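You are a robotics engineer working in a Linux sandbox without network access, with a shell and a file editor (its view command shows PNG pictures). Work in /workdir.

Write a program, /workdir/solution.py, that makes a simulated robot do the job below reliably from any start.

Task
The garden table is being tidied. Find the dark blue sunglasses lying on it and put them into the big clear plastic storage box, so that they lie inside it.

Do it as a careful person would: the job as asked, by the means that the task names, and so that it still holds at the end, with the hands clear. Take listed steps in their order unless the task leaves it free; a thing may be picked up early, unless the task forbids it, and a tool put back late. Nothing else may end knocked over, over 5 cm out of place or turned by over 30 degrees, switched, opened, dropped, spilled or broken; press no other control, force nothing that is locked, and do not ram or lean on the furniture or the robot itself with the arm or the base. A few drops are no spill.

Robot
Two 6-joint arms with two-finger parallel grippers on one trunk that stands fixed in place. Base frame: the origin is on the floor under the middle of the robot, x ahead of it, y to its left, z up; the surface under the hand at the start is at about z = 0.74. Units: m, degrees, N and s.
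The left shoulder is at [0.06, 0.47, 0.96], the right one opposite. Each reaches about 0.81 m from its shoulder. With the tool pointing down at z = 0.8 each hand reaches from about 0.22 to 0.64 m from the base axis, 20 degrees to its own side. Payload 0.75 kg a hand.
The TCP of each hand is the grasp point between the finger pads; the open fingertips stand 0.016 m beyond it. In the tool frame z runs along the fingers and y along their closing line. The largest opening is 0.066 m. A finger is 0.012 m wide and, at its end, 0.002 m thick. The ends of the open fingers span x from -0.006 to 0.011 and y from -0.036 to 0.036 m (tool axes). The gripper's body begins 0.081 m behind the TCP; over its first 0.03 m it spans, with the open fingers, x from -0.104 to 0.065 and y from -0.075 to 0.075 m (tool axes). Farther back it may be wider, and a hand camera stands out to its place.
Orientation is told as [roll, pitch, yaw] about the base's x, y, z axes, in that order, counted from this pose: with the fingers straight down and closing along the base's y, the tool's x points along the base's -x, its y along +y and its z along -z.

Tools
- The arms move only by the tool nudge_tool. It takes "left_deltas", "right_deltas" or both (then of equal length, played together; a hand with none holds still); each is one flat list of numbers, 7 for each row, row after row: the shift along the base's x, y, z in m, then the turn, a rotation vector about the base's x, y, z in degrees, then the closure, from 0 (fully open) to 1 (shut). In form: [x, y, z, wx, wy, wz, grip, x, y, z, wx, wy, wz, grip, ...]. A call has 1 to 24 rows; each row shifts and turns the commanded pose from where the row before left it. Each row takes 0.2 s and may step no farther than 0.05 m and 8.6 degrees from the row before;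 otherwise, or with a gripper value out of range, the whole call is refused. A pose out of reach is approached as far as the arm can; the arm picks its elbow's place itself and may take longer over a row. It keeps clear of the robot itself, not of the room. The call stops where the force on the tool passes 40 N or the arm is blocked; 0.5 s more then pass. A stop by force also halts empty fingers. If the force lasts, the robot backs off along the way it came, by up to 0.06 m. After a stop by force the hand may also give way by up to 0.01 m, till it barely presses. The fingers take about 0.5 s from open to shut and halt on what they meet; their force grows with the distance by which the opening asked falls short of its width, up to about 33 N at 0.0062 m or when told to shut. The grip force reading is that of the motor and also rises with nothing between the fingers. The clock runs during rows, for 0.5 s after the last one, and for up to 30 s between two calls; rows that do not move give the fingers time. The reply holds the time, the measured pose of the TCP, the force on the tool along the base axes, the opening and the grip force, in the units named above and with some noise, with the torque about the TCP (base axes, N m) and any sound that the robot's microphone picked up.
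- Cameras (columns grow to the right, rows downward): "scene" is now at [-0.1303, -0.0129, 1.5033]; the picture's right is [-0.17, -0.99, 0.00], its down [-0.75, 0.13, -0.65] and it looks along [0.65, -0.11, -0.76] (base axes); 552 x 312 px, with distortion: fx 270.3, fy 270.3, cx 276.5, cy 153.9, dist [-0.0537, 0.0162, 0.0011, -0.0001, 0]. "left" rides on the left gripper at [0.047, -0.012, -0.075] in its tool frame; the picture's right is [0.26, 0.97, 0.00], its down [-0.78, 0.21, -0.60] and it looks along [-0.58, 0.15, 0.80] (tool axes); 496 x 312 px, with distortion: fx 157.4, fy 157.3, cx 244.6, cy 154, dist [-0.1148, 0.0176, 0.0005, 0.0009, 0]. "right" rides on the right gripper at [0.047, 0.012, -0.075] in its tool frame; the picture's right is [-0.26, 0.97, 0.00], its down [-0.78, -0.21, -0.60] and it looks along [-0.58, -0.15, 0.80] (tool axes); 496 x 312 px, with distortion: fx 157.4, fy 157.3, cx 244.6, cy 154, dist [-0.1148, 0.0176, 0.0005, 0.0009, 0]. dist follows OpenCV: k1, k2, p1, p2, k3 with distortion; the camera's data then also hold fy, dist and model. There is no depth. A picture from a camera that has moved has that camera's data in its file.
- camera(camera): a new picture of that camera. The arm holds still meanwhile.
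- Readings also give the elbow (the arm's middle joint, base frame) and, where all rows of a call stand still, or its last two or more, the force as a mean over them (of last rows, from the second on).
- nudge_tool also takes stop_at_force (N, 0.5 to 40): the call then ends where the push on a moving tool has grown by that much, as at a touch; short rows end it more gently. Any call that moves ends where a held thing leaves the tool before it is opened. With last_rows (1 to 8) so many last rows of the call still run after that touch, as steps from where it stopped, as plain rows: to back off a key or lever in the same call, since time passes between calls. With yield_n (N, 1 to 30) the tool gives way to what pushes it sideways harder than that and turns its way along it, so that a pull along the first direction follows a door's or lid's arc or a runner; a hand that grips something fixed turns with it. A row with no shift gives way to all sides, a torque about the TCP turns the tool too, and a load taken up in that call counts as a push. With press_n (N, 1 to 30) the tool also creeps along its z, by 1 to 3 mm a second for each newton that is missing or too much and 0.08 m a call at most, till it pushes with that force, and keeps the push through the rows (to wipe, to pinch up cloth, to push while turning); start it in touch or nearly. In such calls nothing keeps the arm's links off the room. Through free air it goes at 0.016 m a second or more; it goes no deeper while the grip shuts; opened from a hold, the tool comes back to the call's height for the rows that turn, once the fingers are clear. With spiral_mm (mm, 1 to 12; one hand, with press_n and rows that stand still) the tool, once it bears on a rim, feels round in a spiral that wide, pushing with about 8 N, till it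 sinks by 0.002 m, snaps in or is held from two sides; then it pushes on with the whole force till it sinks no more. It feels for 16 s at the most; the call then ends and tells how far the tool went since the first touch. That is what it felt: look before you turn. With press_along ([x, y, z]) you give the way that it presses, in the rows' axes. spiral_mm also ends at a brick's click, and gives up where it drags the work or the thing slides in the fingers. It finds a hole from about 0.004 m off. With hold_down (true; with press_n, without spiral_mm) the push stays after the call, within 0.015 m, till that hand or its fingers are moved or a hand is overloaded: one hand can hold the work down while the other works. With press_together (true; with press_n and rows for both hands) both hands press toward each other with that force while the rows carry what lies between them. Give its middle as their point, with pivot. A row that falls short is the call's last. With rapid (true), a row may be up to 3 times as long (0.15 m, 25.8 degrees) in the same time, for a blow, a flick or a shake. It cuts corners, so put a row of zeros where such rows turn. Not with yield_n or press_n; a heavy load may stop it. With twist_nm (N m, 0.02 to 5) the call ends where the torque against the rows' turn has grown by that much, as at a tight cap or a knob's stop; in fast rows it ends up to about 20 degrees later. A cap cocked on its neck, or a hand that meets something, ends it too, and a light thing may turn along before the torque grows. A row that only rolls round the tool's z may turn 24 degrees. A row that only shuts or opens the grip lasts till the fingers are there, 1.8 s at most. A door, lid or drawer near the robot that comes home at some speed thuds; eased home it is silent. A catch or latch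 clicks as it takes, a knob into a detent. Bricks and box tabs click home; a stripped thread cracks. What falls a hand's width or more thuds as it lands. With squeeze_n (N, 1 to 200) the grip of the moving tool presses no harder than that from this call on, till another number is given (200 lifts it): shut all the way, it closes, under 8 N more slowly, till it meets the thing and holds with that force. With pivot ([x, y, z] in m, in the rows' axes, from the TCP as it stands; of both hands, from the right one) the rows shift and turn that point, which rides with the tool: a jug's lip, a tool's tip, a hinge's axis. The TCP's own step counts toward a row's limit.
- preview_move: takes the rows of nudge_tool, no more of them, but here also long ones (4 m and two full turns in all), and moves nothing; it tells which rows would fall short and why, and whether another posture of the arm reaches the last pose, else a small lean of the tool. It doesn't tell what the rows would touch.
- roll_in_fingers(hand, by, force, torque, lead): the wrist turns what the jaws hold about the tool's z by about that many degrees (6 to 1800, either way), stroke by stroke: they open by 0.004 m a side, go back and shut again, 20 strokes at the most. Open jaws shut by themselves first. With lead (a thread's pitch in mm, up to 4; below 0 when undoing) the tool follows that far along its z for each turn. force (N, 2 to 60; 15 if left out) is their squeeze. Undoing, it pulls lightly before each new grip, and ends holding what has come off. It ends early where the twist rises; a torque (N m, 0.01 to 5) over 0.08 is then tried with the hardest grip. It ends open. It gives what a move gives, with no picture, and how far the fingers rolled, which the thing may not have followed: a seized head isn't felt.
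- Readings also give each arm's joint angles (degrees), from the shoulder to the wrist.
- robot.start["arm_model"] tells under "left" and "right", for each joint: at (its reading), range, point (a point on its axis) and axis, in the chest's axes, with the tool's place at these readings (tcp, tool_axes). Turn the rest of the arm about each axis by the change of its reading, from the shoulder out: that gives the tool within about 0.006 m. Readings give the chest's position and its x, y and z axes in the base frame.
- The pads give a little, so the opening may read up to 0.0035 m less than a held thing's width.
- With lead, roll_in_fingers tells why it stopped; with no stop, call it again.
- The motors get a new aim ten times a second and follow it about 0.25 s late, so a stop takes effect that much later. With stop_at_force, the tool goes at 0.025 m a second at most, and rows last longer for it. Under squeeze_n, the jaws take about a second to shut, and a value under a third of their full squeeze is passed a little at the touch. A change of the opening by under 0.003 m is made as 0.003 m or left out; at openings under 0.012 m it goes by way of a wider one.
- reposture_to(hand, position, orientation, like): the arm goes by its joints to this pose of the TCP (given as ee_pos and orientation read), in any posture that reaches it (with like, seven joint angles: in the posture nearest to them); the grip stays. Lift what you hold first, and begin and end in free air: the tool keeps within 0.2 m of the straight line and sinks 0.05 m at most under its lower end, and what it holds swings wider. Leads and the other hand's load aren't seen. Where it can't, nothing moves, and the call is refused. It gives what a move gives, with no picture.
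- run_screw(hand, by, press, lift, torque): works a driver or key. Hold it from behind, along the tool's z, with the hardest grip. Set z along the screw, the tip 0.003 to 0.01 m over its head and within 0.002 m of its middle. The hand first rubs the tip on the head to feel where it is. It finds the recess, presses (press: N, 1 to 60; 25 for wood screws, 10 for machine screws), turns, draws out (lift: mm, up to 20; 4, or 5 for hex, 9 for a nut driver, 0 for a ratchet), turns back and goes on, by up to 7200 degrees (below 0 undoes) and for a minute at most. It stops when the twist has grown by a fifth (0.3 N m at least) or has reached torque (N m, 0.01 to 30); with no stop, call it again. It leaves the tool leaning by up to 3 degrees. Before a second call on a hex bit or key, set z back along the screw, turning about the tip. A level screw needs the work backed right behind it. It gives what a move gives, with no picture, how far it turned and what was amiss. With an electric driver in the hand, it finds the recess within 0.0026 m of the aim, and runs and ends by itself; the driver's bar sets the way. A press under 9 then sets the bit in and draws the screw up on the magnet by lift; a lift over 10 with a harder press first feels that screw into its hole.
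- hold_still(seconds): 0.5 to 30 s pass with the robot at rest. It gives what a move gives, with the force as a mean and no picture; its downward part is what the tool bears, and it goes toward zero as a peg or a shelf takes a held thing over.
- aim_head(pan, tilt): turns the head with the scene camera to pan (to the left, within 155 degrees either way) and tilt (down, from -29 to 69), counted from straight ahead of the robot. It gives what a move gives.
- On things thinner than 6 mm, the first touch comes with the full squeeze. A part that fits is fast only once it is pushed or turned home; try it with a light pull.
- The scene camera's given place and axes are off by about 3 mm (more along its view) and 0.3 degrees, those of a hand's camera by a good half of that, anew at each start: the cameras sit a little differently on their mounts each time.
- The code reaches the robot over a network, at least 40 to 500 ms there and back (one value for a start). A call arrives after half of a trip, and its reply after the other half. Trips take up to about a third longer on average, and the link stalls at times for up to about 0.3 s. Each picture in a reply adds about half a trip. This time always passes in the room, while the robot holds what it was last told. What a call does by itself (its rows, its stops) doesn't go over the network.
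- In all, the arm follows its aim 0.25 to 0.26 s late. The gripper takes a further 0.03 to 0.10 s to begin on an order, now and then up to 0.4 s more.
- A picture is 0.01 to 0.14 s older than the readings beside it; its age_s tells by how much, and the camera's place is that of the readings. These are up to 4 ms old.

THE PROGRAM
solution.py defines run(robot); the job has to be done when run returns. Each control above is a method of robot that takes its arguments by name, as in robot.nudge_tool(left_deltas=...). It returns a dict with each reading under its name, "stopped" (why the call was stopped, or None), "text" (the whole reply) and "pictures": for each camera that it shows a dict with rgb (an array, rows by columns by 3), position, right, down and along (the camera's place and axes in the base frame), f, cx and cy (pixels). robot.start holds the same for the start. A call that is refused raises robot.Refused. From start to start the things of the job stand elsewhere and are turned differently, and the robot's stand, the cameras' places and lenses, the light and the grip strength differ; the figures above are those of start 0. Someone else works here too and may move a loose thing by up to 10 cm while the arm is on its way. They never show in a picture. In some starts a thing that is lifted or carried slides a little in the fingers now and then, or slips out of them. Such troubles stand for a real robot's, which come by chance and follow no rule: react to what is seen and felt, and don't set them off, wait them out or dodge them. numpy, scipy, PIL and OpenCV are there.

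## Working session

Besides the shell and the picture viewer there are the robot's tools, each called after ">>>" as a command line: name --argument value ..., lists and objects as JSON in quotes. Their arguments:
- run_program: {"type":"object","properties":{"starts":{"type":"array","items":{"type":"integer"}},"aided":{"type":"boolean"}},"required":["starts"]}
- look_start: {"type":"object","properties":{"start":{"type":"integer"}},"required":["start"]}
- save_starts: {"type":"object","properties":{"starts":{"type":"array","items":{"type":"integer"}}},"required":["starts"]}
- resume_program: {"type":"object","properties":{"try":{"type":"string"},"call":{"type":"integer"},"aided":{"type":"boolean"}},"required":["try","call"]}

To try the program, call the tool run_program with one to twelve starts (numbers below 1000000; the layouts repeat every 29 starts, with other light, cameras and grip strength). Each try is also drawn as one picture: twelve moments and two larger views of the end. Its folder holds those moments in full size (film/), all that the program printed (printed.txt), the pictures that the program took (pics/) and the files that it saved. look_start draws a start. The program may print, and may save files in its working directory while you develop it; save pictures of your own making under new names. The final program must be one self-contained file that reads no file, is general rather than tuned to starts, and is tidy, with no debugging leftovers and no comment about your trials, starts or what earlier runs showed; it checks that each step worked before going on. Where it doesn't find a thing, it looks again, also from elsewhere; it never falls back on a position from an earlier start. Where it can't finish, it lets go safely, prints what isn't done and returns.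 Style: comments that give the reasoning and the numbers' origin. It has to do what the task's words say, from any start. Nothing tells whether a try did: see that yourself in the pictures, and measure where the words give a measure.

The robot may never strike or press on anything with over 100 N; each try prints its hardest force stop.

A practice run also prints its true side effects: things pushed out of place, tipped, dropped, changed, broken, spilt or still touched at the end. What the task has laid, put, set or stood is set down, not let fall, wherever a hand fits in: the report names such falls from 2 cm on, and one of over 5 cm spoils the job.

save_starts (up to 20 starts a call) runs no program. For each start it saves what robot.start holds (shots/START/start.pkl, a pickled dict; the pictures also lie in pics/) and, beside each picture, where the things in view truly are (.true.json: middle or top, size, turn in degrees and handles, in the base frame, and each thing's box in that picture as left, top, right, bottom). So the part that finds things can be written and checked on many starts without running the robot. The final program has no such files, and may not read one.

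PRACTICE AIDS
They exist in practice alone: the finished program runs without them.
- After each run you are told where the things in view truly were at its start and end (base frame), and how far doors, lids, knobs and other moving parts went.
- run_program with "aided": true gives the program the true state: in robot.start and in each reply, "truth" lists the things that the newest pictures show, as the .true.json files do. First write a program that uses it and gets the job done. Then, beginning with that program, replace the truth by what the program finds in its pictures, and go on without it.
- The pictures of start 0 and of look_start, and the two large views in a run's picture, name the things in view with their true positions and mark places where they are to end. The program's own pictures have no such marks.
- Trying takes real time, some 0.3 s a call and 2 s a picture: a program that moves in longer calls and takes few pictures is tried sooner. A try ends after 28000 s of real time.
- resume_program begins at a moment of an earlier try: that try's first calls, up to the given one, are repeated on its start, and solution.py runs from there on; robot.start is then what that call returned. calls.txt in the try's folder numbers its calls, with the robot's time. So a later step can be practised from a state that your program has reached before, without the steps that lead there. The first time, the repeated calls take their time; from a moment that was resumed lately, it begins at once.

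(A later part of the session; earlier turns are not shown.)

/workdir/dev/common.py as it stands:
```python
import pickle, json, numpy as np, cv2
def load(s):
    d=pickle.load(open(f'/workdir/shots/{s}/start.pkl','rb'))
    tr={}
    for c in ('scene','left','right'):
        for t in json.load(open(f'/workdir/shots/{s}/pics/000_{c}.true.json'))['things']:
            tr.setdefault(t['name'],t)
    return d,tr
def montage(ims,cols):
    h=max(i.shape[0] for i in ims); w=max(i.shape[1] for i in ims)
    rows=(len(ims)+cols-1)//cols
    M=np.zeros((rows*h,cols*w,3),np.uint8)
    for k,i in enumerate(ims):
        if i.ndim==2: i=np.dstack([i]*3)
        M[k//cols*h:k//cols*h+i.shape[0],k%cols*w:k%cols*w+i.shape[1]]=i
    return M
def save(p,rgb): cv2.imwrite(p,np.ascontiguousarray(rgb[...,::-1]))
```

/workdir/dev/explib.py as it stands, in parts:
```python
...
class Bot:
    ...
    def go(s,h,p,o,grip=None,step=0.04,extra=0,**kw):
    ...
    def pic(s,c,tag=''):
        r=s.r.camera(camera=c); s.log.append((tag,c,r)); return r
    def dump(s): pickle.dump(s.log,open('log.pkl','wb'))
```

>>> run_program --starts '[0]' --aided true

```text
start 0: the program ran to its end; ended at 43 s after 37 calls; force stops 0; side effects: none; picture: runs/003_start0/film.png
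truly, at the start (base frame, m): sunglasses middle [0.546, -0.362, 0.76], turned -45.0 degrees; clear storage box middle [0.609, 0.159, 0.821], turned 129.0 degrees; screwdriver middle [0.714, -0.187, 0.867], turned 138.0 degrees; screwdriver middle [0.704, -0.158, 0.867], turned 135.0 degrees; screwdriver middle [0.745, -0.175, 0.867], turned 134.0 degrees; screwdriver middle [0.736, -0.145, 0.867], turned 137.0 degrees; rechargeable table lamp middle [0.721, -0.038, 0.983], turned 135.0 degrees; tall glass middle [0.725, -0.166, 0.821], turned 135.0 degrees
truly, at the end (base frame, m): sunglasses middle [0.546, -0.362, 0.76], turned -45.0 degrees; clear storage box middle [0.609, 0.159, 0.821], turned 129.0 degrees; screwdriver middle [0.714, -0.187, 0.867], turned 138.0 degrees; black duster middle [0.756, -0.305, 0.751], its own corners [[0.827, -0.324, 0.747], [0.825, -0.316, 0.749], [0.825, -0.312, 0.75], [0.821, -0.322, 0.752]], 30% lying open; screwdriver middle [0.704, -0.158, 0.867], turned 135.0 degrees; tall glass middle [0.725, -0.166, 0.821], turned 135.0 degrees; screwdriver middle [0.745, -0.175, 0.867], turned 134.0 degrees; screwdriver middle [0.736, -0.145, 0.867], turned 137.0 degrees; rechargeable table lamp middle [0.721, -0.038, 0.983], turned 135.0 degrees; glass dish middle [0.929, -0.167, 0.783], turned 135.0 degrees; charcoal lump middle [0.929, -0.167, 0.777], turned 155.0 degrees
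one []
 left t 21.0 cmd [0.3  0.45 1.1 ] [0. 0. 0.] err [ 42.4 -23.4 -36.7] [17.6, -15.3, -52.7] F [9.5, -2.7, 7.1] w 0.0659 0.1 q [11.1, -28.7, 0.0, 119.6, -3.7, 66.3, -38.5] None []
 right t 23.8 cmd [ 0.546 -0.362  0.88 ] [  0.   0. -45.] err [-7.  -1.3  0.9] [-0.4, -0.1, -44.9] F [-18.2, -4.2, -1.0] w 0.0659 0.1 q [12.7, 32.0, 0.0, 77.9, -0.3, 70.4, 57.7] None []
 right t 25.4 cmd [ 0.546 -0.362  0.82 ] [  0.   0. -45.] err [-1.3  0.   5. ] [0.4, -0.6, -45.0] F [4.1, -0.3, 5.5] w 0.0659 0.1 q [12.7, 37.1, 0.0, 80.4, -0.3, 61.9, 57.8] None []
 right t 27.1 cmd [ 0.546 -0.362  0.88 ] [  0.   0. -45.] err [ -8.9   0.1 -19.8] [-2.0, 0.9, -45.0] F [-1.0, -0.9, -8.2] w 0.0659 0.0 q [12.9, 34.6, 0.0, 77.7, -0.3, 70.0, 57.9] None []
 right t 29.1 cmd [ 0.546 -0.362  0.88 ] [0. 0. 0.] err [ -7.2  -0.2 -16.4] [-0.4, 1.9, -0.3] F [1.3, 1.1, -6.0] w 0.0659 0.1 q [12.7, 34.4, 0.0, 77.2, 0.0, 70.3, 12.9] None []
 right t 30.8 cmd [ 0.546 -0.362  0.82 ] [0. 0. 0.] err [-2.4  0.1  4.8] [0.3, -0.7, -0.3] F [3.9, 1.5, 6.0] w 0.0659 0.1 q [12.6, 36.8, 0.0, 80.9, 0.2, 61.5, 12.7] None []
 right t 32.4 cmd [ 0.546 -0.362  0.88 ] [0. 0. 0.] err [ -8.   -1.1 -23.5] [-0.3, 2.0, -0.2] F [-1.1, 1.1, -8.5] w 0.0659 0.2 q [12.5, 34.8, 0.0, 77.9, 0.2, 69.3, 12.6] None []
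 right t 34.4 cmd [ 0.546 -0.362  0.88 ] [ 0.  0. 45.] err [ -8.7  -1.1 -18. ] [2.0, 1.8, 44.8] F [-3.6, -0.1, -8.2] w 0.0659 0.0 q [12.3, 34.7, 0.0, 77.1, 0.7, 70.9, -32.7] None []
 right t 36.0 cmd [ 0.546 -0.362  0.82 ] [ 0.  0. 45.] err [-1.7  0.2  5.5] [0.6, -0.3, 44.8] F [4.2, 1.5, 5.2] w 0.0659 0.1 q [12.3, 37.4, 0.0, 79.8, 0.7, 62.9, -32.9] None []
 right t 37.7 cmd [ 0.546 -0.362  0.88 ] [ 0.  0. 45.] err [-10.   -0.5 -21.3] [2.1, 1.9, 45.0] F [-2.0, -0.7, -9.7] w 0.0659 0.1 q [12.4, 34.8, 0.0, 77.6, 0.8, 70.4, -32.9] None []
 right t 39.7 cmd [ 0.546 -0.362  0.88 ] [ 0.  0. 90.] err [ -7.3  -0.3 -13.4] [2.9, -0.3, 89.9] F [-7.5, -1.4, -6.9] w 0.0659 0.0 q [12.3, 34.7, 0.0, 76.1, 1.0, 72.0, -78.0] None []
 right t 41.3 cmd [ 0.546 -0.362  0.82 ] [ 0.  0. 90.] err [-1.5 -0.8  3.8] [0.8, -0.8, 90.0] F [4.1, 1.8, 5.2] w 0.0659 0.1 q [12.1, 37.9, 0.0, 79.2, 1.0, 63.6, -78.4] None []
 right t 42.9 cmd [ 0.546 -0.362  0.88 ] [ 0.  0. 90.] err [-10.2  -2.3 -24.2] [3.5, -0.3, 90.1] F [-1.1, 0.1, -8.8] w 0.0659 0.0 q [12.1, 35.4, 0.0, 77.1, 1.0, 70.9, -78.4] None []
right hand would fall short: row 1 (row 1: the arm is stretched; short by 0.241 m and 47.0 degrees; no clear posture reaches the last pose from here)
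```

```bash
cd /workdir; ls runs/003_start0 runs/003_start0/pics; cut -c1-420 runs/003_start0/printed.txt | head -90; cat runs/003_start0/calls.txt | head -5
```

```text
runs/003_start0:
calls.txt
film
film.png
log.pkl
pics
printed.txt
solution.py

runs/003_start0/pics:
000_left.json
000_left.png
000_right.json
000_right.png
000_scene.json
000_scene.png
006_scene.json
006_scene.png
008_scene.json
008_scene.png
010_left.json
010_left.png
012_left.json
012_left.png
015_left.json
015_left.png
017_left.json
017_left.png
021_right.json
021_right.png
023_right.json
023_right.png
027_right.json
027_right.png
029_right.json
029_right.png
033_right.json
033_right.png
035_right.json
035_right.png
039_right.json
039_right.png
041_right.json
041_right.png
[{'name': 'sunglasses', 'centre': [0.546, -0.362, 0.76], 'size': [0.136, 0.047, 0.04], 'yaw': -45.0, 'tilt': 1, 'foot_top_z': [0.739, 0.78]}, {'name': 'clear storage box', 'centre': [0.609, 0.159, 0.821], 'size': [0.3, 0.46, 0.15], 'yaw': 129.0, 'tilt': 0, 'foot_top_z': [0.746, 0.896]}, {'name': 'screwdriver', 'centre': [0.714, -0.187, 0.867], 'size': [0.022, 0.022, 0.228], 'yaw': 138.0, 'tilt': 10, 'foot_top_z': [0.
 left t 2.7 cmd [0.3  0.45 1.1 ] [0. 0. 0.] err [1.2 0.4 6.1] [-0.8, 0.6, -0.1] F [13.0, -0.6, 6.0] w 0.0659 0.0 q [4.0, -21.2, 0.0, 102.6, 0.9, 99.1, 4.0] None []
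time: 2.7
left_ee_pos: [0.3012, 0.4504, 1.1061]
left_orientation: [-0.8, 0.6, -0.1]
left_contact_force: [13.0, -0.6, 6.0]
left_ft_torque: [0.02, -0.35, 0.03]
left_width: 0.0659
left_grip_force: 0.0
left_joint angles: [4.0, -21.2, 0.0, 102.6, 0.9, 99.1, 4.0]
left_elbow: [0.0069, 0.4739, 1.261]
right_ee_pos: [0.417, -0.3364, 1.0817]
right_orientation: [-0.4, 0.5, -0.1]
right_contact_force: [-2.8, -1.4, -2.8]
right_ft_torque: [0.05, -0.04, 0.0]
right_width: 0.0659
right_grip_force: 0.0
right_joint angles: [20.6, 4.9, 0.0, 79.9, -0.2, 95.9, 20.6]
right_elbow: [0.1389, -0.44, 1.2542]
left joints allow a turn about the tool's z of: [170.0, -170.0]
chest position: [0.0, 0.0001, 0.9602]
chest axes: [[1.0, 0.0, 0.0], [0.0, 1.0, 0.0], [0.0, 0.0, 1.0]]
head pan, tilt: [-9.5, 49.1]
 left t 3.7 cmd [0.3  0.45 1.1 ] [0. 0. 0.] err [-0.7  2.7  5.8] [-0.9, 0.6, 0.0] F [11.6, -0.7, 9.2] w 0.0659 0.1 q [3.4, -21.6, 0.0, 103.0, 0.9, 99.1, 3.5] None []
 left t 4.7 cmd [0.3  0.45 1.1 ] [0. 0. 0.] err [-0.7  2.7  5.8] [-0.9, 0.6, 0.0] F [11.3, -0.4, 9.2] w 0.0659 0.0 q [3.4, -21.6, 0.0, 103.0, 0.9, 99.1, 3.5] None []
 right t 6.8 cmd [ 0.3  -0.55  1.1 ] [0. 0. 0.] err [ 3.8 -0.4  1. ] [0.6, 0.1, 0.1] F [11.6, -3.4, 5.8] w 0.0659 0.0 q [-18.6, -18.7, 0.0, 101.5, 0.6, 97.5, -18.7] None []
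dict_keys(['stopped', 'text', 'taken', 'truth', 'pictures'])
taken
time: 8.8
left_ee_pos: [0.2992, 0.4526, 1.1057]
left_orientation: [-0.9, 0.6, 0.0]
left_contact_force: [11.1, -0.5, 8.1]
left_ft_torque: [0.08, 0.38, 0.03]
left_width: 0.0659
left_grip_force: 0.1
left_joint angles: [3.4, -21.6, 0.0, 103.0, 1.0, 99.1, 3.5]
left_elbow: [0.005, 0.473, 1.2609]
right_ee_pos: [0.3033, -0.5511, 1.1011]
right_orientation: [0.7, 0.1, 0.0]
right_contact_force: [13.2, -3.3, 6.3]
right_ft_torque: [-0.21, -0.28, -0.05]
right_width: 0.0659
right_grip_force: 0.1
right_joint angles: [-18.9, -18.7, 0.0, 101.5, 0.6, 97.6, -18.9]
right_elbow: [0.0219, -0.457, 1.2632]
chest position: [0.0, 0.0001, 0.9602]
chest axes: [[1.0, 0.0, 0.0], [0.0, 1.0, 0.0], [0.0, 0.0, 1.0]]
head pan, tilt: [10.0, 45.1] dict_keys([])
 left t 11.8 cmd [0.45 0.15 1.08] [0. 0. 0.] err [-2.   3.7  4.9] [-0.5, 0.1, -0.1] F [-20.7, 18.0, -14.7] w 0.0659 0.1 q [39.0, 35.5, 0.0, 32.0, 0.5, 112.3, 39.0] None []
 left t 13.6 cmd [0.5  0.12 1.  ] [0. 0. 0.] err [-9.7  4.7 10.2] [-0.4, 0.2, 0.0] F [-12.7, 9.5, -3.9] w 0.0659 0.2 q [38.6, 51.8, 0.0, 16.4, 0.5, 111.7, 38.7] None []
 left t 16.2 cmd [0.5  0.12 1.  ] [  0.   0. -50.] err [-9.1  7.5  9.4] [-1.2, 0.2, -49.5] F [-7.2, 4.3, -0.4] w 0.0659 0.1 q [38.1, 53.0, 0.0, 14.2, 1.2, 113.3, -11.0] None []
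 left t 17.7 cmd [0.45 0.15 1.05] [ 0. 25.  0.] err [ 40.9 -22.5 -40.6] [-1.2, 0.2, -49.8] F [-6.9, 4.9, 0.0] w 0.0659 0.0 q [38.1, 53.0, 0.0, 14.2, 1.2, 113.3, -11.3] None []
 left t 21.0 cmd [0.3  0.45 1.1 ] [0. 0. 0.] err [ 42.4 -23.4 -36.7] [17.6, -15.3, -52.7] F [9.5, -2.7, 7.1] w 0.0659 0.1 q [11.1, -28.7, 0.0, 119.6, -3.7, 66.3, -38.5] None []
 right t 23.8 cmd [ 0.546 -0.362  0.88 ] [  0.   0. -45.] err [-7.  -1.3  0.9] [-0.4, -0.1, -44.9] F [-18.2, -4.2, -1.0] w 0.0659 0.1 q [12.7, 32.0, 0.0, 77.9, -0.3, 70.4, 57.7] None []
 right t 25.4 cmd [ 0.546 -0.362  0.82 ] [  0.   0. -45.] err [-1.3  0.   5. ] [0.4, -0.6, -45.0] F [4.1, -0.3, 5.5] w 0.0659 0.1 q [12.7, 37.1, 0.0, 80.4, -0.3, 61.9, 57.8] None []
 right t 27.1 cmd [ 0.546 -0.362  0.88 ] [  0.   0. -45.] err [ -8.9   0.1 -19.8] [-2.0, 0.9, -45.0] F [-1.0, -0.9, -8.2] w 0.0659 0.0 q [12.9, 34.6, 0.0, 77.7, -0.3, 70.0, 57.9] None []
 right t 29.1 cmd [ 0.546 -0.362  0.88 ] [0. 0. 0.] err [ -7.2  -0.2 -16.4] [-0.4, 1.9, -0.3] F [1.3, 1.1, -6.0] w 0.0659 0.1 q [12.7, 34.4, 0.0, 77.2, 0.0, 70.3, 12.9] None []
 right t 30.8 cmd [ 0.546 -0.362  0.82 ] [0. 0. 0.] err [-2.4  0.1  4.8] [0.3, -0.7, -0.3] F [3.9, 1.5, 6.0] w 0.0659 0.1 q [12.6, 36.8, 0.0, 80.9, 0.2, 61.5, 12.7] None []
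 right t 32.4 cmd [ 0.546 -0.362  0.88 ] [0. 0. 0.] err [ -8.   -1.1 -23.5] [-0.3, 2.0, -0.2] F [-1.1, 1.1, -8.5] w 0.0659 0.2 q [12.5, 34.8, 0.0, 77.9, 0.2, 69.3, 12.6] None []
 right t 34.4 cmd [ 0.546 -0.362  0.88 ] [ 0.  0. 45.] err [ -8.7  -1.1 -18. ] [2.0, 1.8, 44.8] F [-3.6, -0.1, -8.2] w 0.0659 0.0 q [12.3, 34.7, 0.0, 77.1, 0.7, 70.9, -32.7] None []
 right t 36.0 cmd [ 0.546 -0.362  0.82 ] [ 0.  0. 45.] err [-1.7  0.2  5.5] [0.6, -0.3, 44.8] F [4.2, 1.5, 5.2] w 0.0659 0.1 q [12.3, 37.4, 0.0, 79.8, 0.7, 62.9, -32.9] None []
 right t 37.7 cmd [ 0.546 -0.362  0.88 ] [ 0.  0. 45.] err [-10.   -0.5 -21.3] [2.1, 1.9, 45.0] F [-2.0, -0.7, -9.7] w 0.0659 0.1 q [12.4, 34.8, 0.0, 77.6, 0.8, 70.4, -32.9] None []
 right t 39.7 cmd [ 0.546 -0.362  0.88 ] [ 0.  0. 90.] err [ -7.3  -0.3 -13.4] [2.9, -0.3, 89.9] F [-7.5, -1.4, -6.9] w 0.0659 0.0 q [12.3, 34.7, 0.0, 76.1, 1.0, 72.0, -78.0] None []
 right t 41.3 cmd [ 0.546 -0.362  0.82 ] [ 0.  0. 90.] err [-1.5 -0.8  3.8] [0.8, -0.8, 90.0] F [4.1, 1.8, 5.2] w 0.0659 0.1 q [12.1, 37.9, 0.0, 79.2, 1.0, 63.6, -78.4] None []
 right t 42.9 cmd [ 0.546 -0.362  0.88 ] [ 0.  0. 90.] err [-10.2  -2.3 -24.2] [3.5, -0.3, 90.1] F [-1.1, 0.1, -8.8] w 0.0659 0.0 q [12.1, 35.4, 0.0, 77.1, 1.0, 70.9, -78.4] None []
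right hand would fall short: row 1 (row 1: the arm is stretched; short by 0.241 m and 47.0 degrees; no clear posture reaches the last pose from here)
1 2.7 s nudge_tool
2 3.7 s nudge_tool
3 4.7 s nudge_tool
4 6.8 s nudge_tool
5 7.2 s camera
```

View /workdir/runs/003_start0/film.png

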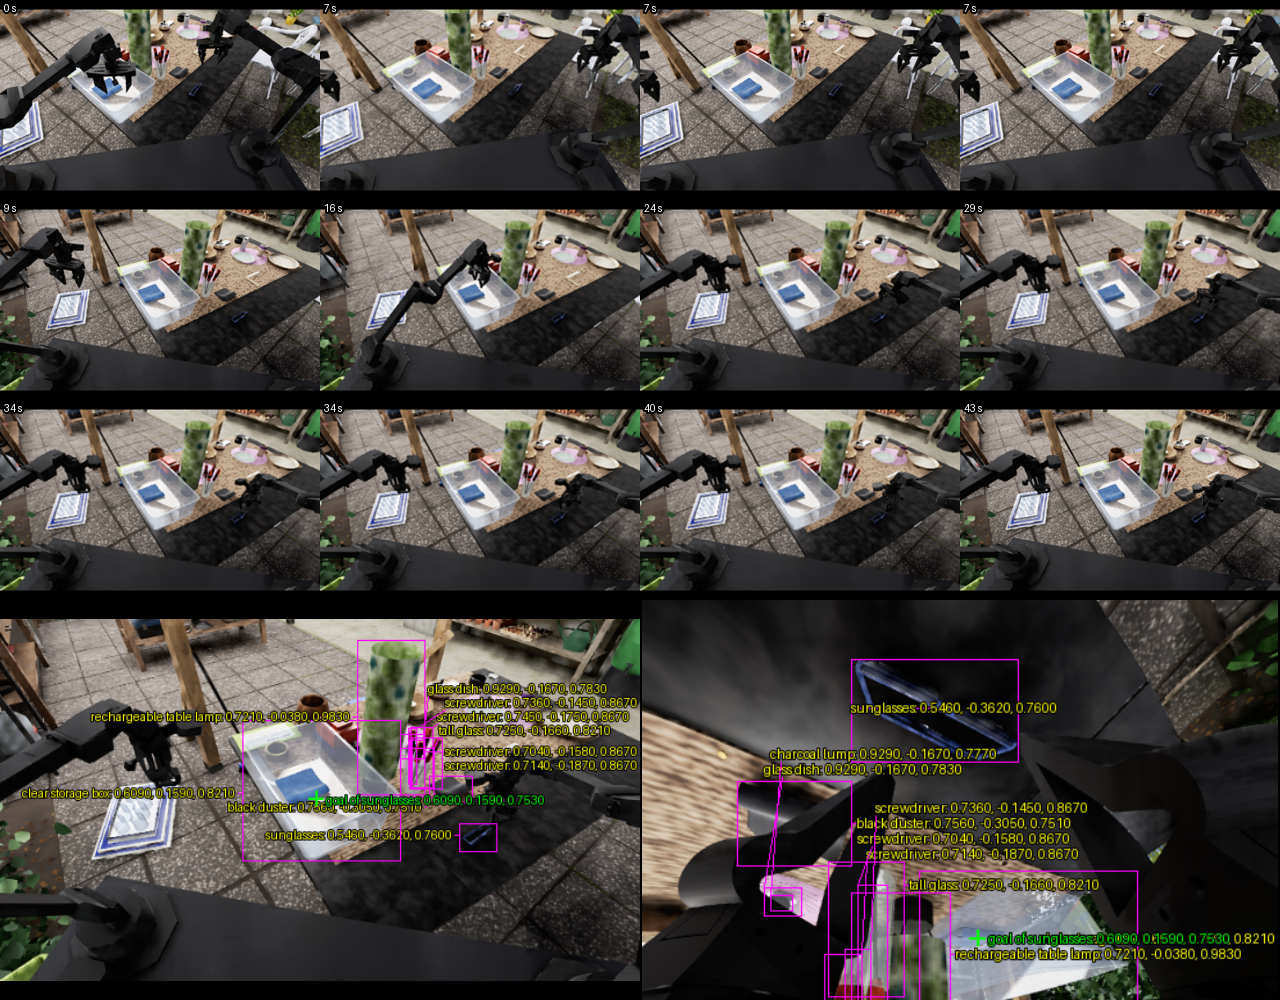

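```bash
cd /workdir/dev; cat >> common.py <<'E'
def rd(p): return cv2.imread(p)[...,::-1].copy()
def up(i,f=2): return cv2.resize(i,None,fx=f,fy=f,interpolation=cv2.INTER_CUBIC)
def gam(i,g=0.6): return (255*(i/255.)**g).astype('u1')
E
python3 -c "
from common import *
P='../runs/003_start0/pics/'
save('../view/a.png',montage([up(rd(P+n+'.png'),1.7) for n in ('008_scene','010_left','012_left','015_left')],2))
save('../view/b.png',montage([gam(rd(P+n+'_right.png')) for n in ('021','027','033','039','023','029','035','041')],4))
save('../view/c.png',montage([up(gam(rd(P+n+'_right.png'))[0:220,110:410],3) for n in ('023','029','035','041')],2))
"
```

```text
(no output)
```

View /workdir/view/a.png

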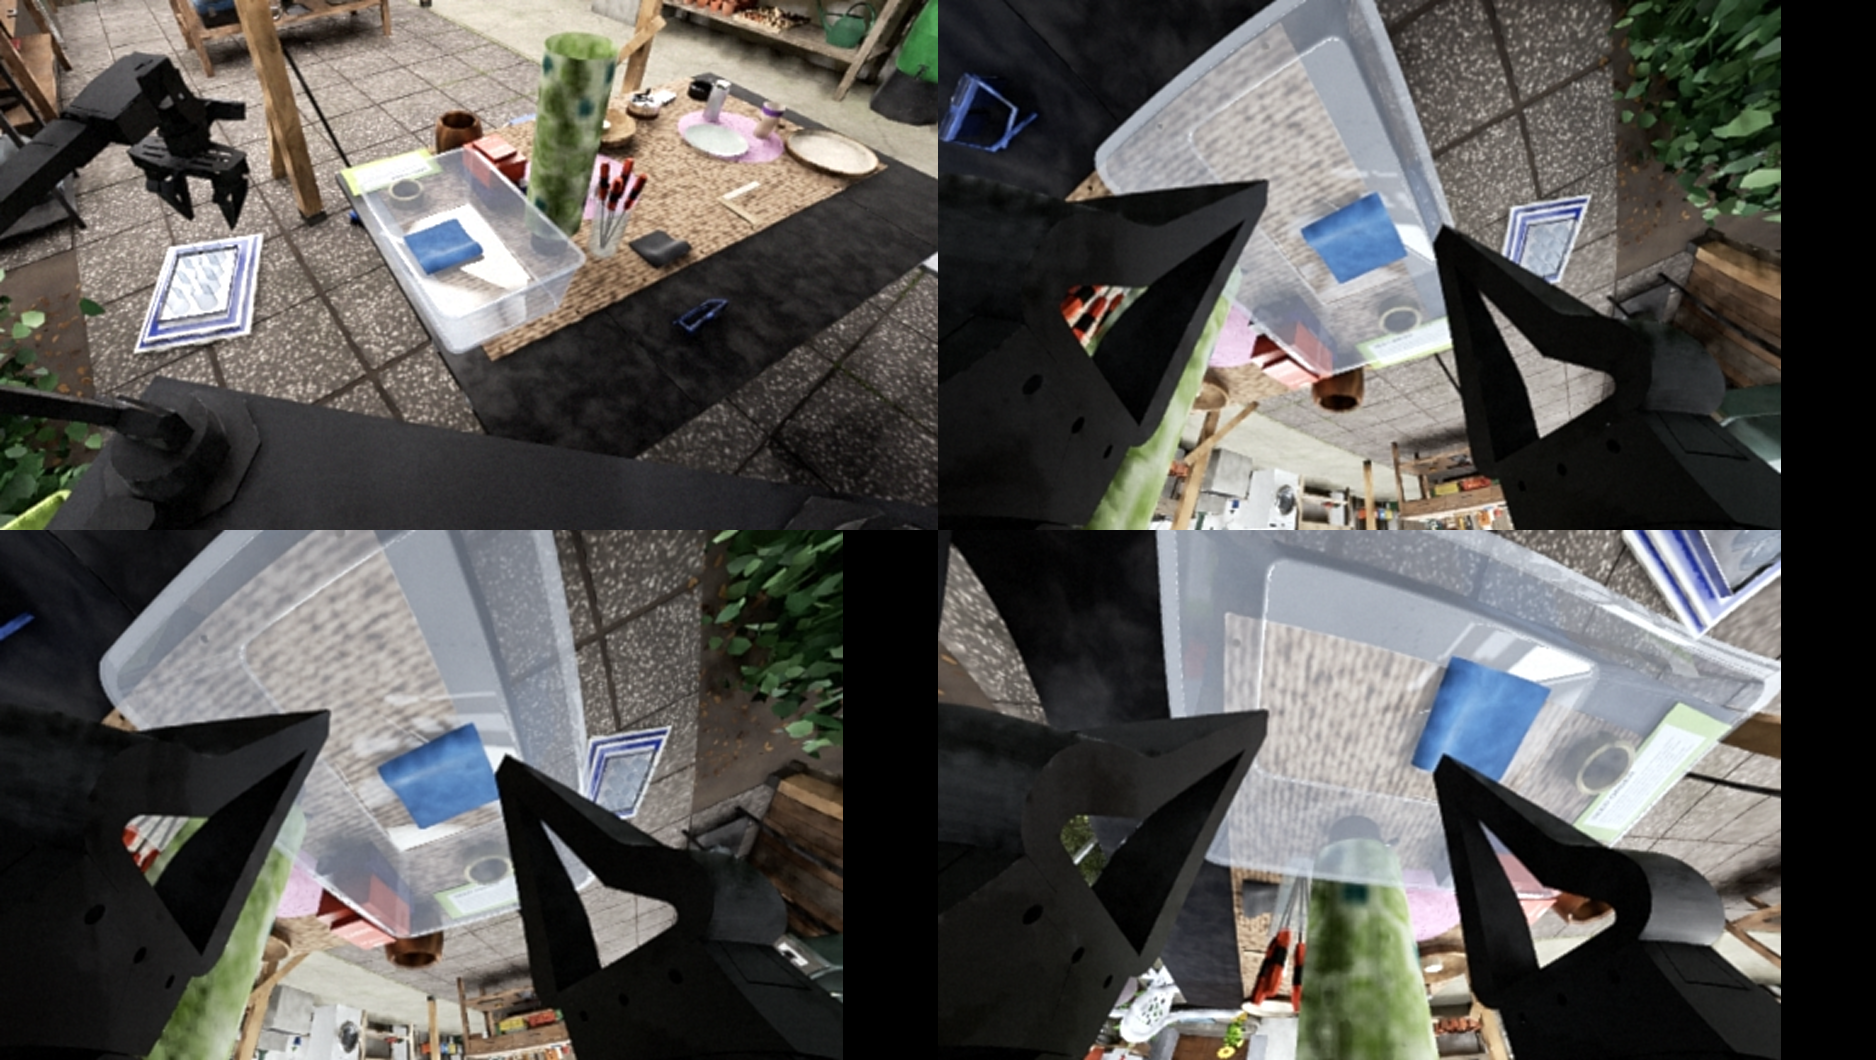

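View /workdir/view/c.png

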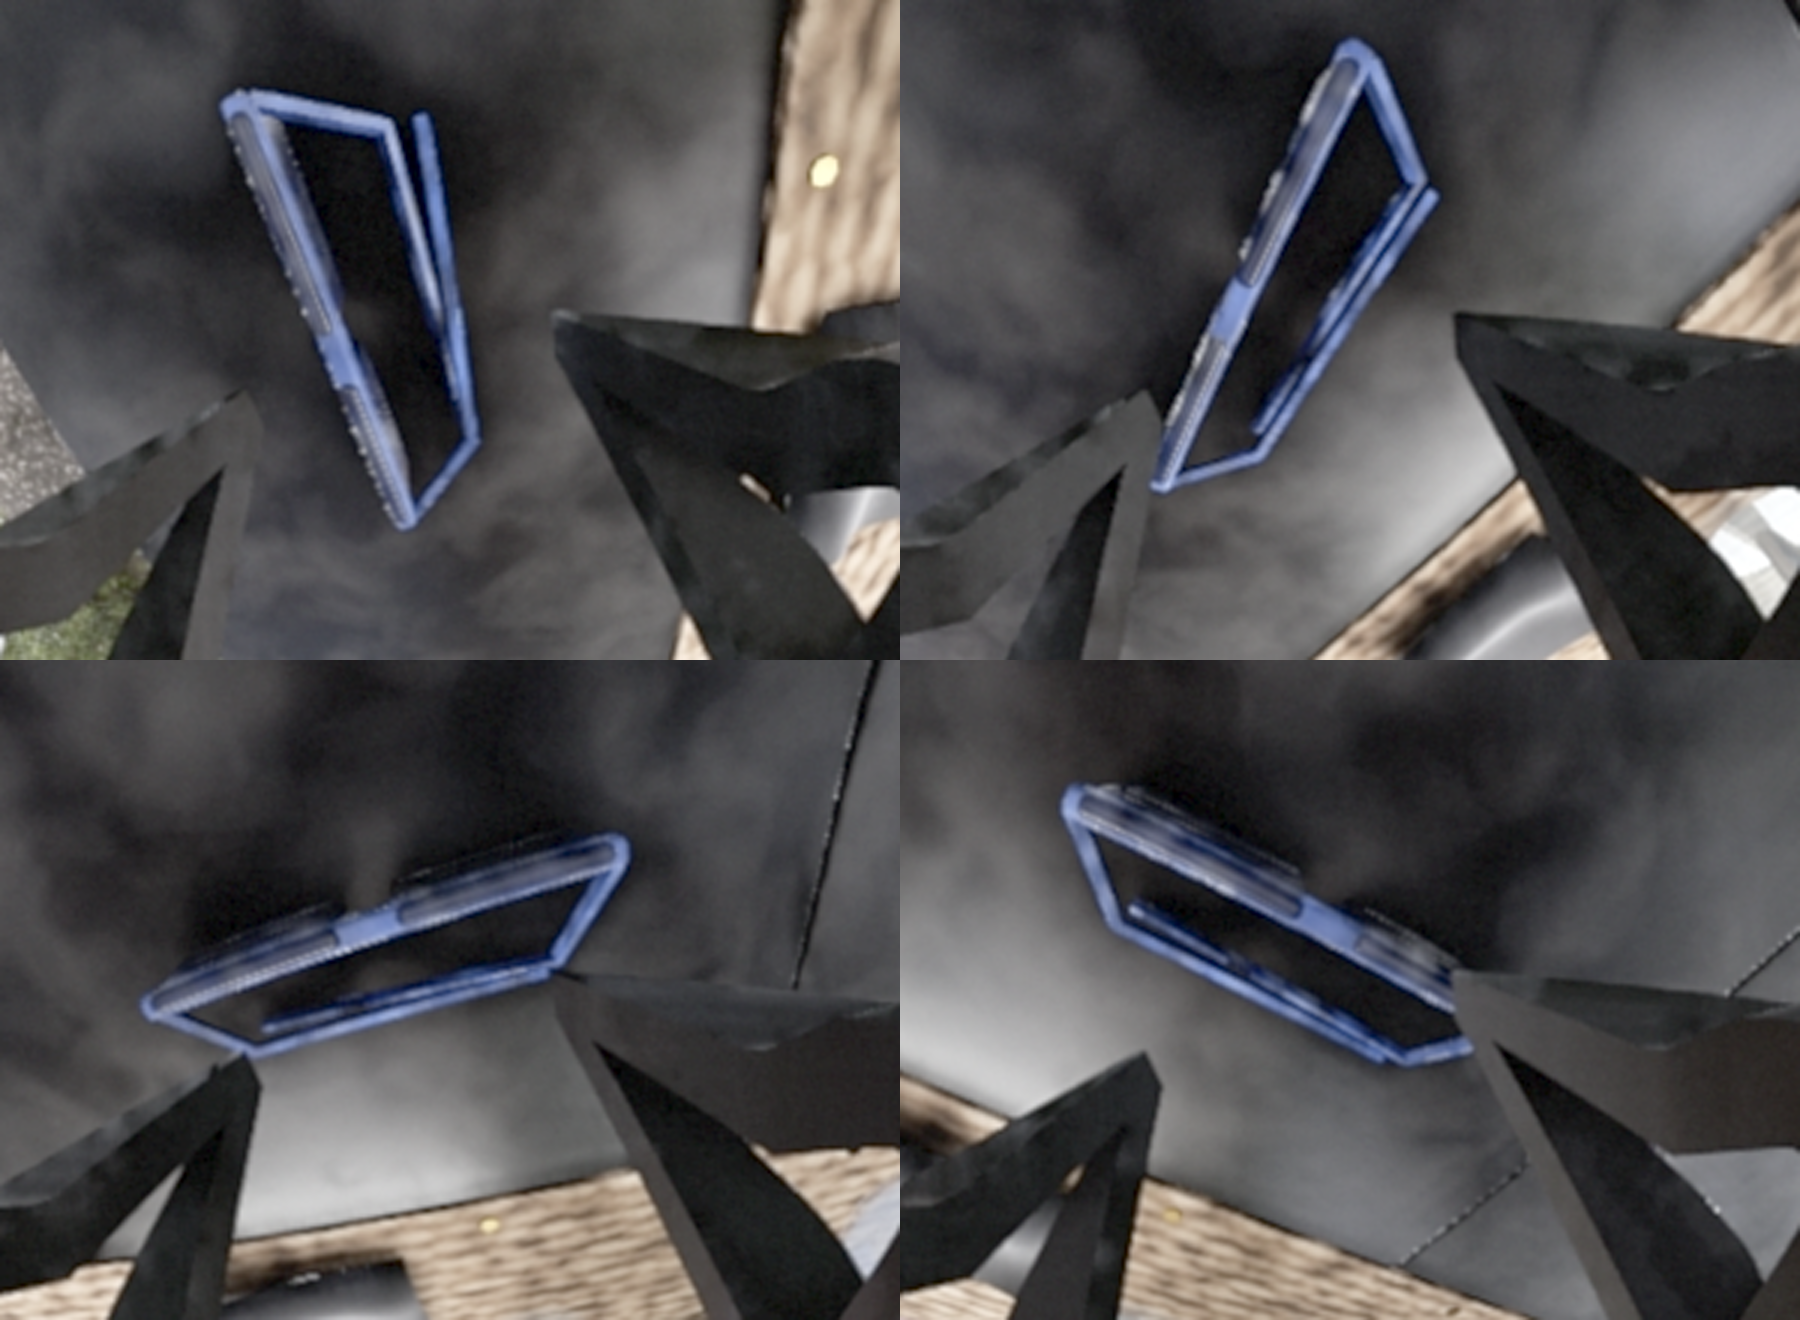

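```bash
cd /workdir; cat dev/explib.py > solution.py; cat >> solution.py <<'E'
def run(robot):
    b=Bot(robot)
    g=[t for t in robot.start['truth'] if t['name']=='sunglasses'][0]; c=np.array(g['centre'])
    b.go('left',[0.3,0.45,1.1],[0,0,0])
    robot.aim_head(pan=0,tilt=45)
    for o in ([0,0,0],[0,0,90],[0,0,45],[0,-60,0],[0,-60,45]):
        b.go('right',[0.36,-0.05,1.12] if o[1]==0 else [0.5,-0.05,1.2],o); b.pic('scene'); b.log.append(('read','',b.last))
    b.go('right',[0.36,-0.05,1.12],[0,0,0])
    b.go('right',[c[0],c[1],0.9],[0,0,-45])
    b.go('right',[c[0],c[1],0.81],[0,0,-45],extra=2); b.pic('right')
    b.go('right',[c[0],c[1],0.762],[0,0,-45],step=0.015,extra=2); b.pic('right')
    b.go('right',[c[0],c[1],0.762],[0,0,-45],grip=1.0,squeeze_n=10); print(b.last['text']); b.pic('right')
    b.go('right',[c[0],c[1],0.82],[0,0,-45],step=0.015); r=b.pic('right'); print(r['truth'][0])
    b.go('right',[0.33,-0.08,0.82],[0,0,-50],step=0.025); r=b.pic('right'); print(r['truth'][0])
    b.go('right',[0.33,-0.08,0.78],[0,0,-50],step=0.025)
    b.go('right',[0.33,-0.08,0.74],[0,0,-50],step=0.005,stop_at_force=4); print(b.last['text']); r=b.pic('right'); print(r['truth'][0])
    b.go('right',[0.33,-0.08,0.74],[0,0,-50])
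    b.go('right',[0.33,-0.08,0.74],[0,0,-50],grip=0); r=b.pic('right'); print(r['truth'][0])
    b.go('right',[0.33,-0.08,0.86],[0,0,-50],step=0.02); r=b.pic('right'); print(r['truth'][0])
    b.go('right',[0.33,-0.08,0.80],[0,0,-50],step=0.02)
    for dx in (-0.04,-0.08,-0.12,-0.16): print(dx,robot.preview_move(right_deltas=[dx,0,0,0,0,0,0]))
    b.pic('scene')
    b.dump()
E
```

```text
(no output)
```

>>> run_program --starts '[0]' --aided true

```text
start 0: the program ran to its end; ended at 53 s after 38 calls; force stops 0; side effects: none; picture: runs/004_start0/film.png
truly, at the start (base frame, m): sunglasses middle [0.546, -0.362, 0.76], turned -45.0 degrees; clear storage box middle [0.609, 0.159, 0.821], turned 129.0 degrees; screwdriver middle [0.714, -0.187, 0.867], turned 138.0 degrees; screwdriver middle [0.704, -0.158, 0.867], turned 135.0 degrees; screwdriver middle [0.745, -0.175, 0.867], turned 134.0 degrees; screwdriver middle [0.736, -0.145, 0.867], turned 137.0 degrees; rechargeable table lamp middle [0.721, -0.038, 0.983], turned 135.0 degrees; tall glass middle [0.725, -0.166, 0.821], turned 135.0 degrees
truly, at the end (base frame, m): sunglasses middle [0.502, -0.311, 0.76], turned -47.0 degrees; clear storage box middle [0.609, 0.159, 0.821], turned 129.0 degrees; screwdriver middle [0.704, -0.158, 0.867], turned 135.0 degrees; tall glass middle [0.725, -0.166, 0.821], turned 135.0 degrees; screwdriver middle [0.714, -0.187, 0.867], turned 138.0 degrees; screwdriver middle [0.736, -0.145, 0.867], turned 137.0 degrees; rechargeable table lamp middle [0.721, -0.038, 0.983], turned 135.0 degrees; screwdriver middle [0.745, -0.175, 0.867], turned 134.0 degrees
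 0, 'foot_top_z': [0.746, 0.896]}, {'name': 'screwdriver', 'centre': [0.704, -0.158, 0.867], 'size': [0.022, 0.022, 0.228], 'yaw': 135.0, 'tilt': 10, 'foot_top_z': [0.752, 0.981]}, {'name': 'tall glass', 'centre': [0.725, -0.166, 0.821], 'size': [0.084, 0.08, 0.15], 'yaw': 135.0, 'tilt': 0, 'foot_top_z': [0.746, 0.896]}, {'name': 'screwdriver', 'centre': [0.714, -0.187, 0.867], 'size': [0.022, 0.022, 0.228], 'yaw': 138.0, 'tilt': 10, 'foot_top_z': [0.752, 0.981]}, {'name': 'screwdriver', 'centre': [0.736, -0.145, 0.867], 'size': [0.022, 0.022, 0.228], 'yaw': 137.0, 'tilt': 10, 'foot_top_z': [0.752, 0.981]}, {'name': 'rechargeable table lamp', 'centre': [0.721, -0.038, 0.983], 'size': [0.132, 0.132, 0.475], 'yaw': 135.0, 'tilt': 0, 'foot_top_z': [0.746, 1.221]}, {'name': 'screwdriver', 'centre': [0.745, -0.175, 0.867], 'size': [0.022, 0.022, 0.228], 'yaw': 134.0, 'tilt': 10, 'foot_top_z': [0.752, 0.981]}], 'pictures': {}}
-0.16 {'stopped': None, 'text': "right hand would fall short: row 1 (row 1: the arm would meet the robot's body; short by 0.049 m and 0.0 degrees; no clear posture reaches the last pose from here)", 'right hand would fall short': "row 1 (row 1: the arm would meet the robot's body; short by 0.049 m and 0.0 degrees; no clear posture reaches the last pose from here)", 'truth': [{'name': 'sunglasses', 'centre': [0.502, -0.311, 0.76], 'size': [0.136, 0.047, 0.04], 'yaw': -47.0, 'tilt': 1, 'foot_top_z': [0.739, 0.78]}, {'name': 'clear storage box', 'centre': [0.609, 0.159, 0.821], 'size': [0.3, 0.46, 0.15], 'yaw': 129.0, 'tilt': 0, 'foot_top_z': [0.746, 0.896]}, {'name': 'screwdriver', 'centre': [0.704, -0.158, 0.867], 'size': [0.022, 0.022, 0.228], 'yaw': 135.0, 'tilt': 10, 'foot_top_z': [0.752, 0.981]}, {'name': 'tall glass', 'centre': [0.725, -0.166, 0.821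], 'size': [0.084, 0.08, 0.15], 'yaw': 135.0, 'tilt': 0, 'foot_top_z': [0.746, 0.896]}, {'name': 'screwdriver', 'centre': [0.714, -0.187, 0.867], 'size': [0.022, 0.022, 0.228], 'yaw': 138.0, 'tilt': 10, 'foot_top_z': [0.752, 0.981]}, {'name': 'screwdriver', 'centre': [0.736, -0.145, 0.867], 'size': [0.022, 0.022, 0.228], 'yaw': 137.0, 'tilt': 10, 'foot_top_z': [0.752, 0.981]}, {'name': 'rechargeable table lamp', 'centre': [0.721, -0.038, 0.983], 'size': [0.132, 0.132, 0.475], 'yaw': 135.0, 'tilt': 0, 'foot_top_z': [0.746, 1.221]}, {'name': 'screwdriver', 'centre': [0.745, -0.175, 0.867], 'size': [0.022, 0.022, 0.228], 'yaw': 134.0, 'tilt': 10, 'foot_top_z': [0.752, 0.981]}], 'pictures': {}}
```

```bash
cd /workdir; grep -v -e elbow -e chest -e '^left_' -e 'joint angles' runs/004_start0/printed.txt | cut -c1-230; ls runs/004_start0/pics | grep png | tr '\n' ' '; cd dev; python3 -c "
from common import *
import glob
P='../runs/004_start0/pics/'
sc=sorted(glob.glob(P+'*scene.png'))[1:6]
save('../view/a.png',montage([up(gam(rd(n))[0:200,170:400],2.6) for n in sc],3))
sc=sorted(glob.glob(P+'*right.png'))[1:]
save('../view/b.png',montage([gam(rd(n)) for n in sc],3))
"
```

```text
 left t 2.7 cmd [0.3  0.45 1.1 ] [0. 0. 0.] err [0.8 0.9 6.1] [-0.7, 0.3, -0.2] F [12.9, -0.6, 5.9] w 0.0659 0.0 q [4.0, -21.4, 0.0, 102.8, 0.7, 98.9, 3.8] None []
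 right t 6.5 cmd [ 0.36 -0.05  1.12] [0. 0. 0.] err [  7.7 -36.7  -5.8] [-0.4, -0.4, 0.1] F [-5.1, -6.0, -1.3] w 0.0659 0.0 q [51.5, 42.1, 0.0, 13.0, -0.6, 124.9, 51.0] None []
 right t 9.3 cmd [ 0.36 -0.05  1.12] [ 0.  0. 90.] err [  7.2 -34.5  -8.8] [0.1, 0.2, 52.3] F [-3.8, -4.7, -1.9] w 0.0659 0.0 q [51.4, 42.2, 0.0, 13.5, 0.1, 124.5, -0.9] None []
 right t 12.0 cmd [ 0.36 -0.05  1.12] [ 0.  0. 45.] err [  9.2 -33.5 -18.2] [-1.3, 0.7, 7.4] F [2.6, 2.1, -1.4] w 0.0659 0.1 q [51.5, 42.0, 0.0, 16.1, -0.5, 123.3, 43.8] None []
 right t 15.3 cmd [ 0.5  -0.05  1.2 ] [  0. -60.   0.] err [  5.4 -37.   -9.4] [45.1, -44.2, -56.0] F [-13.9, -19.7, -12.9] w 0.0659 0.0 q [54.7, 26.2, 0.0, 46.5, -48.4, 71.6, 92.0] None []
 right t 17.7 cmd [ 0.5  -0.05  1.2 ] [  0. -60.  45.] err [ 12.4 -30.7 -27.1] [44.5, -42.6, -11.1] F [10.8, 11.0, 2.3] w 0.0659 0.1 q [39.3, 14.0, 0.0, 68.2, 6.7, 39.9, 29.5] None []
 right t 21.2 cmd [ 0.36 -0.05  1.12] [0. 0. 0.] err [  7.  -37.1  -7. ] [-0.3, -1.1, -37.6] F [-8.8, -11.3, -6.0] w 0.0659 0.0 q [51.7, 40.7, 0.0, 16.0, -1.2, 123.5, 88.6] None []
 right t 24.5 cmd [ 0.546 -0.362  0.9  ] [  0.   0. -45.] err [ -1.3 -37.5  -5.8] [-0.6, -1.1, -82.0] F [-19.1, -2.4, -1.0] w 0.0659 0.1 q [8.7, 31.2, 0.0, 76.6, -1.1, 72.8, 91.0] None []
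 right t 26.3 cmd [ 0.546 -0.362  0.81 ] [  0.   0. -45.] err [  3.9 -37.4   0.1] [0.0, -0.8, -82.2] F [4.7, -0.5, 4.9] w 0.0659 0.1 q [8.5, 38.6, 0.0, 80.8, -0.9, 60.5, 91.1] None []
 right t 28.8 cmd [ 0.546 -0.362  0.762] [  0.   0. -45.] err [  4.1 -37.6  -2.5] [-0.2, -0.8, -82.2] F [-0.5, -0.2, 4.0] w 0.0659 0.1 q [8.5, 44.2, 0.0, 81.4, -0.9, 54.7, 91.2] None []
 right t 34.2 cmd [ 0.546 -0.362  0.762] [  0.   0. -45.] err [  4.2 -37.6  -2.5] [-0.2, -0.8, -82.2] F [-1.1, -1.3, 5.1] w 0.0 0.1 q [8.5, 44.2, 0.0, 81.4, -0.9, 54.6, 91.2] None []
time: 34.2
right_ee_pos: [0.5502, -0.3996, 0.7595]
right_orientation: [-0.2, -0.8, -82.2]
right_contact_force: [-1.1, -1.3, 5.1]
right_mean force: [-0.93, -0.82, 4.82]
right_ft_torque: [0.02, 0.22, -0.06]
right_width: 0.0
right_grip_force: 0.1
right joints allow a turn about the tool's z of: [80.0, -260.0]
head pan, tilt: [0.0, 45.0]
 right t 36.2 cmd [ 0.546 -0.362  0.82 ] [  0.   0. -45.] err [ -5.5 -38.2 -26.6] [-3.0, -0.9, -82.2] F [-3.1, -0.5, -9.1] w 0.0 0.1 q [8.6, 40.5, 0.0, 81.1, -0.9, 61.4, 91.2] None []
{'name': 'sunglasses', 'centre': [0.502, -0.311, 0.76], 'size': [0.136, 0.047, 0.04], 'yaw': -47.0, 'tilt': 1, 'foot_top_z': [0.739, 0.78]}
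 right t 40.4 cmd [ 0.33 -0.08  0.82] [  0.   0. -50.] err [  1.9 -42.1  -8.2] [-0.3, -2.0, -87.4] F [-8.3, -11.5, -0.2] w 0.0 0.1 q [52.5, 30.7, 0.0, 95.2, -1.3, 55.7, 140.6] None []
{'name': 'sunglasses', 'centre': [0.502, -0.311, 0.76], 'size': [0.136, 0.047, 0.04], 'yaw': -47.0, 'tilt': 1, 'foot_top_z': [0.739, 0.78]}
 right t 42.0 cmd [ 0.33 -0.08  0.78] [  0.   0. -50.] err [  4.8 -37.7  -1.3] [0.2, -1.4, -87.4] F [1.8, 1.7, 5.8] w 0.0 0.1 q [52.5, 35.0, 0.0, 95.2, -1.3, 50.8, 140.7] None []
 right t 44.4 cmd [ 0.33 -0.08  0.74] [  0.   0. -50.] err [  4.6 -37.7  14.5] [0.1, -1.3, -87.4] F [-2.1, -0.8, 1.7] w 0.0 0.0 q [52.4, 38.0, 0.0, 95.3, -1.2, 47.7, 140.6] stopped in row 8 (right hand): the force on the tool chan
time: 44.4
right_ee_pos: [0.3346, -0.1177, 0.7545]
right_orientation: [0.1, -1.3, -87.4]
right_contact_force: [-2.1, -0.8, 1.7]
right_ft_torque: [0.25, -0.23, 0.03]
right_width: 0.0
right_grip_force: 0.0
right joints allow a turn about the tool's z of: [30.0, -310.0]
head pan, tilt: [0.0, 45.0]
stopped in row 8 (right hand): the force on the tool changed by as much as was asked; the commanded pose now lies on the row's line, as far along as the tool got
{'name': 'sunglasses', 'centre': [0.502, -0.311, 0.76], 'size': [0.136, 0.047, 0.04], 'yaw': -47.0, 'tilt': 1, 'foot_top_z': [0.739, 0.78]}
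 right t 45.8 cmd [ 0.33 -0.08  0.74] [  0.   0. -50.] err [  4.6 -37.7  14.5] [0.1, -1.3, -87.4] F [-1.4, -1.3, 2.1] w 0.0 0.1 q [52.4, 38.0, 0.0, 95.3, -1.2, 47.7, 140.6] None []
 right t 47.2 cmd [ 0.33 -0.08  0.74] [  0.   0. -50.] err [  3.5 -38.   15.8] [0.0, -1.2, -87.6] F [-2.1, -2.9, 1.6] w 0.0655 0.1 q [52.5, 37.7, 0.0, 95.6, -1.0, 47.6, 140.8] None []
{'name': 'sunglasses', 'centre': [0.502, -0.311, 0.76], 'size': [0.136, 0.047, 0.04], 'yaw': -47.0, 'tilt': 1, 'foot_top_z': [0.739, 0.78]}
 right t 49.6 cmd [ 0.33 -0.08  0.86] [  0.   0. -50.] err [  3.3 -38.7   0.1] [-1.0, -2.7, -87.5] F [-1.5, 0.4, -10.0] w 0.0655 0.1 q [52.5, 27.0, 0.0, 91.0, -1.0, 64.7, 140.4] None []
{'name': 'sunglasses', 'centre': [0.502, -0.311, 0.76], 'size': [0.136, 0.047, 0.04], 'yaw': -47.0, 'tilt': 1, 'foot_top_z': [0.739, 0.78]}
 right t 51.4 cmd [ 0.33 -0.08  0.8 ] [  0.   0. -50.] err [  7.2 -33.7  22.3] [0.7, -0.5, -87.4] F [1.8, 2.6, 4.9] w 0.0655 0.0 q [52.5, 30.2, 0.0, 93.7, -1.0, 56.0, 140.4] None []
-0.04 {'stopped': None, 'text': 'every row is in reach', 'every row is in reach': '', 'truth': [{'name': 'sunglasses', 'centre': [0.502, -0.311, 0.76], 'size': [0.136, 0.047, 0.04], 'yaw': -47.0, 'tilt': 1, 'foot_top_z': [0.739, 0
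-0.08 {'stopped': None, 'text': 'every row is in reach', 'every row is in reach': '', 'truth': [{'name': 'sunglasses', 'centre': [0.502, -0.311, 0.76], 'size': [0.136, 0.047, 0.04], 'yaw': -47.0, 'tilt': 1, 'foot_top_z': [0.739, 0
-0.12 {'stopped': None, 'text': "right hand would fall short: row 1 (row 1: the arm would meet the robot's body; short by 0.009 m and 0.0 degrees; no clear posture reaches the last pose from here; it does with the tool turned by [
-0.16 {'stopped': None, 'text': "right hand would fall short: row 1 (row 1: the arm would meet the robot's body; short by 0.049 m and 0.0 degrees; no clear posture reaches the last pose from here)", 'right hand would fall short': 
000_left.png 000_right.png 000_scene.png 005_scene.png 007_scene.png 009_scene.png 011_scene.png 013_scene.png 018_right.png 020_right.png 023_right.png 025_right.png 028_right.png 031_right.png 035_right.png 037_right.png 044_scene.png 
```

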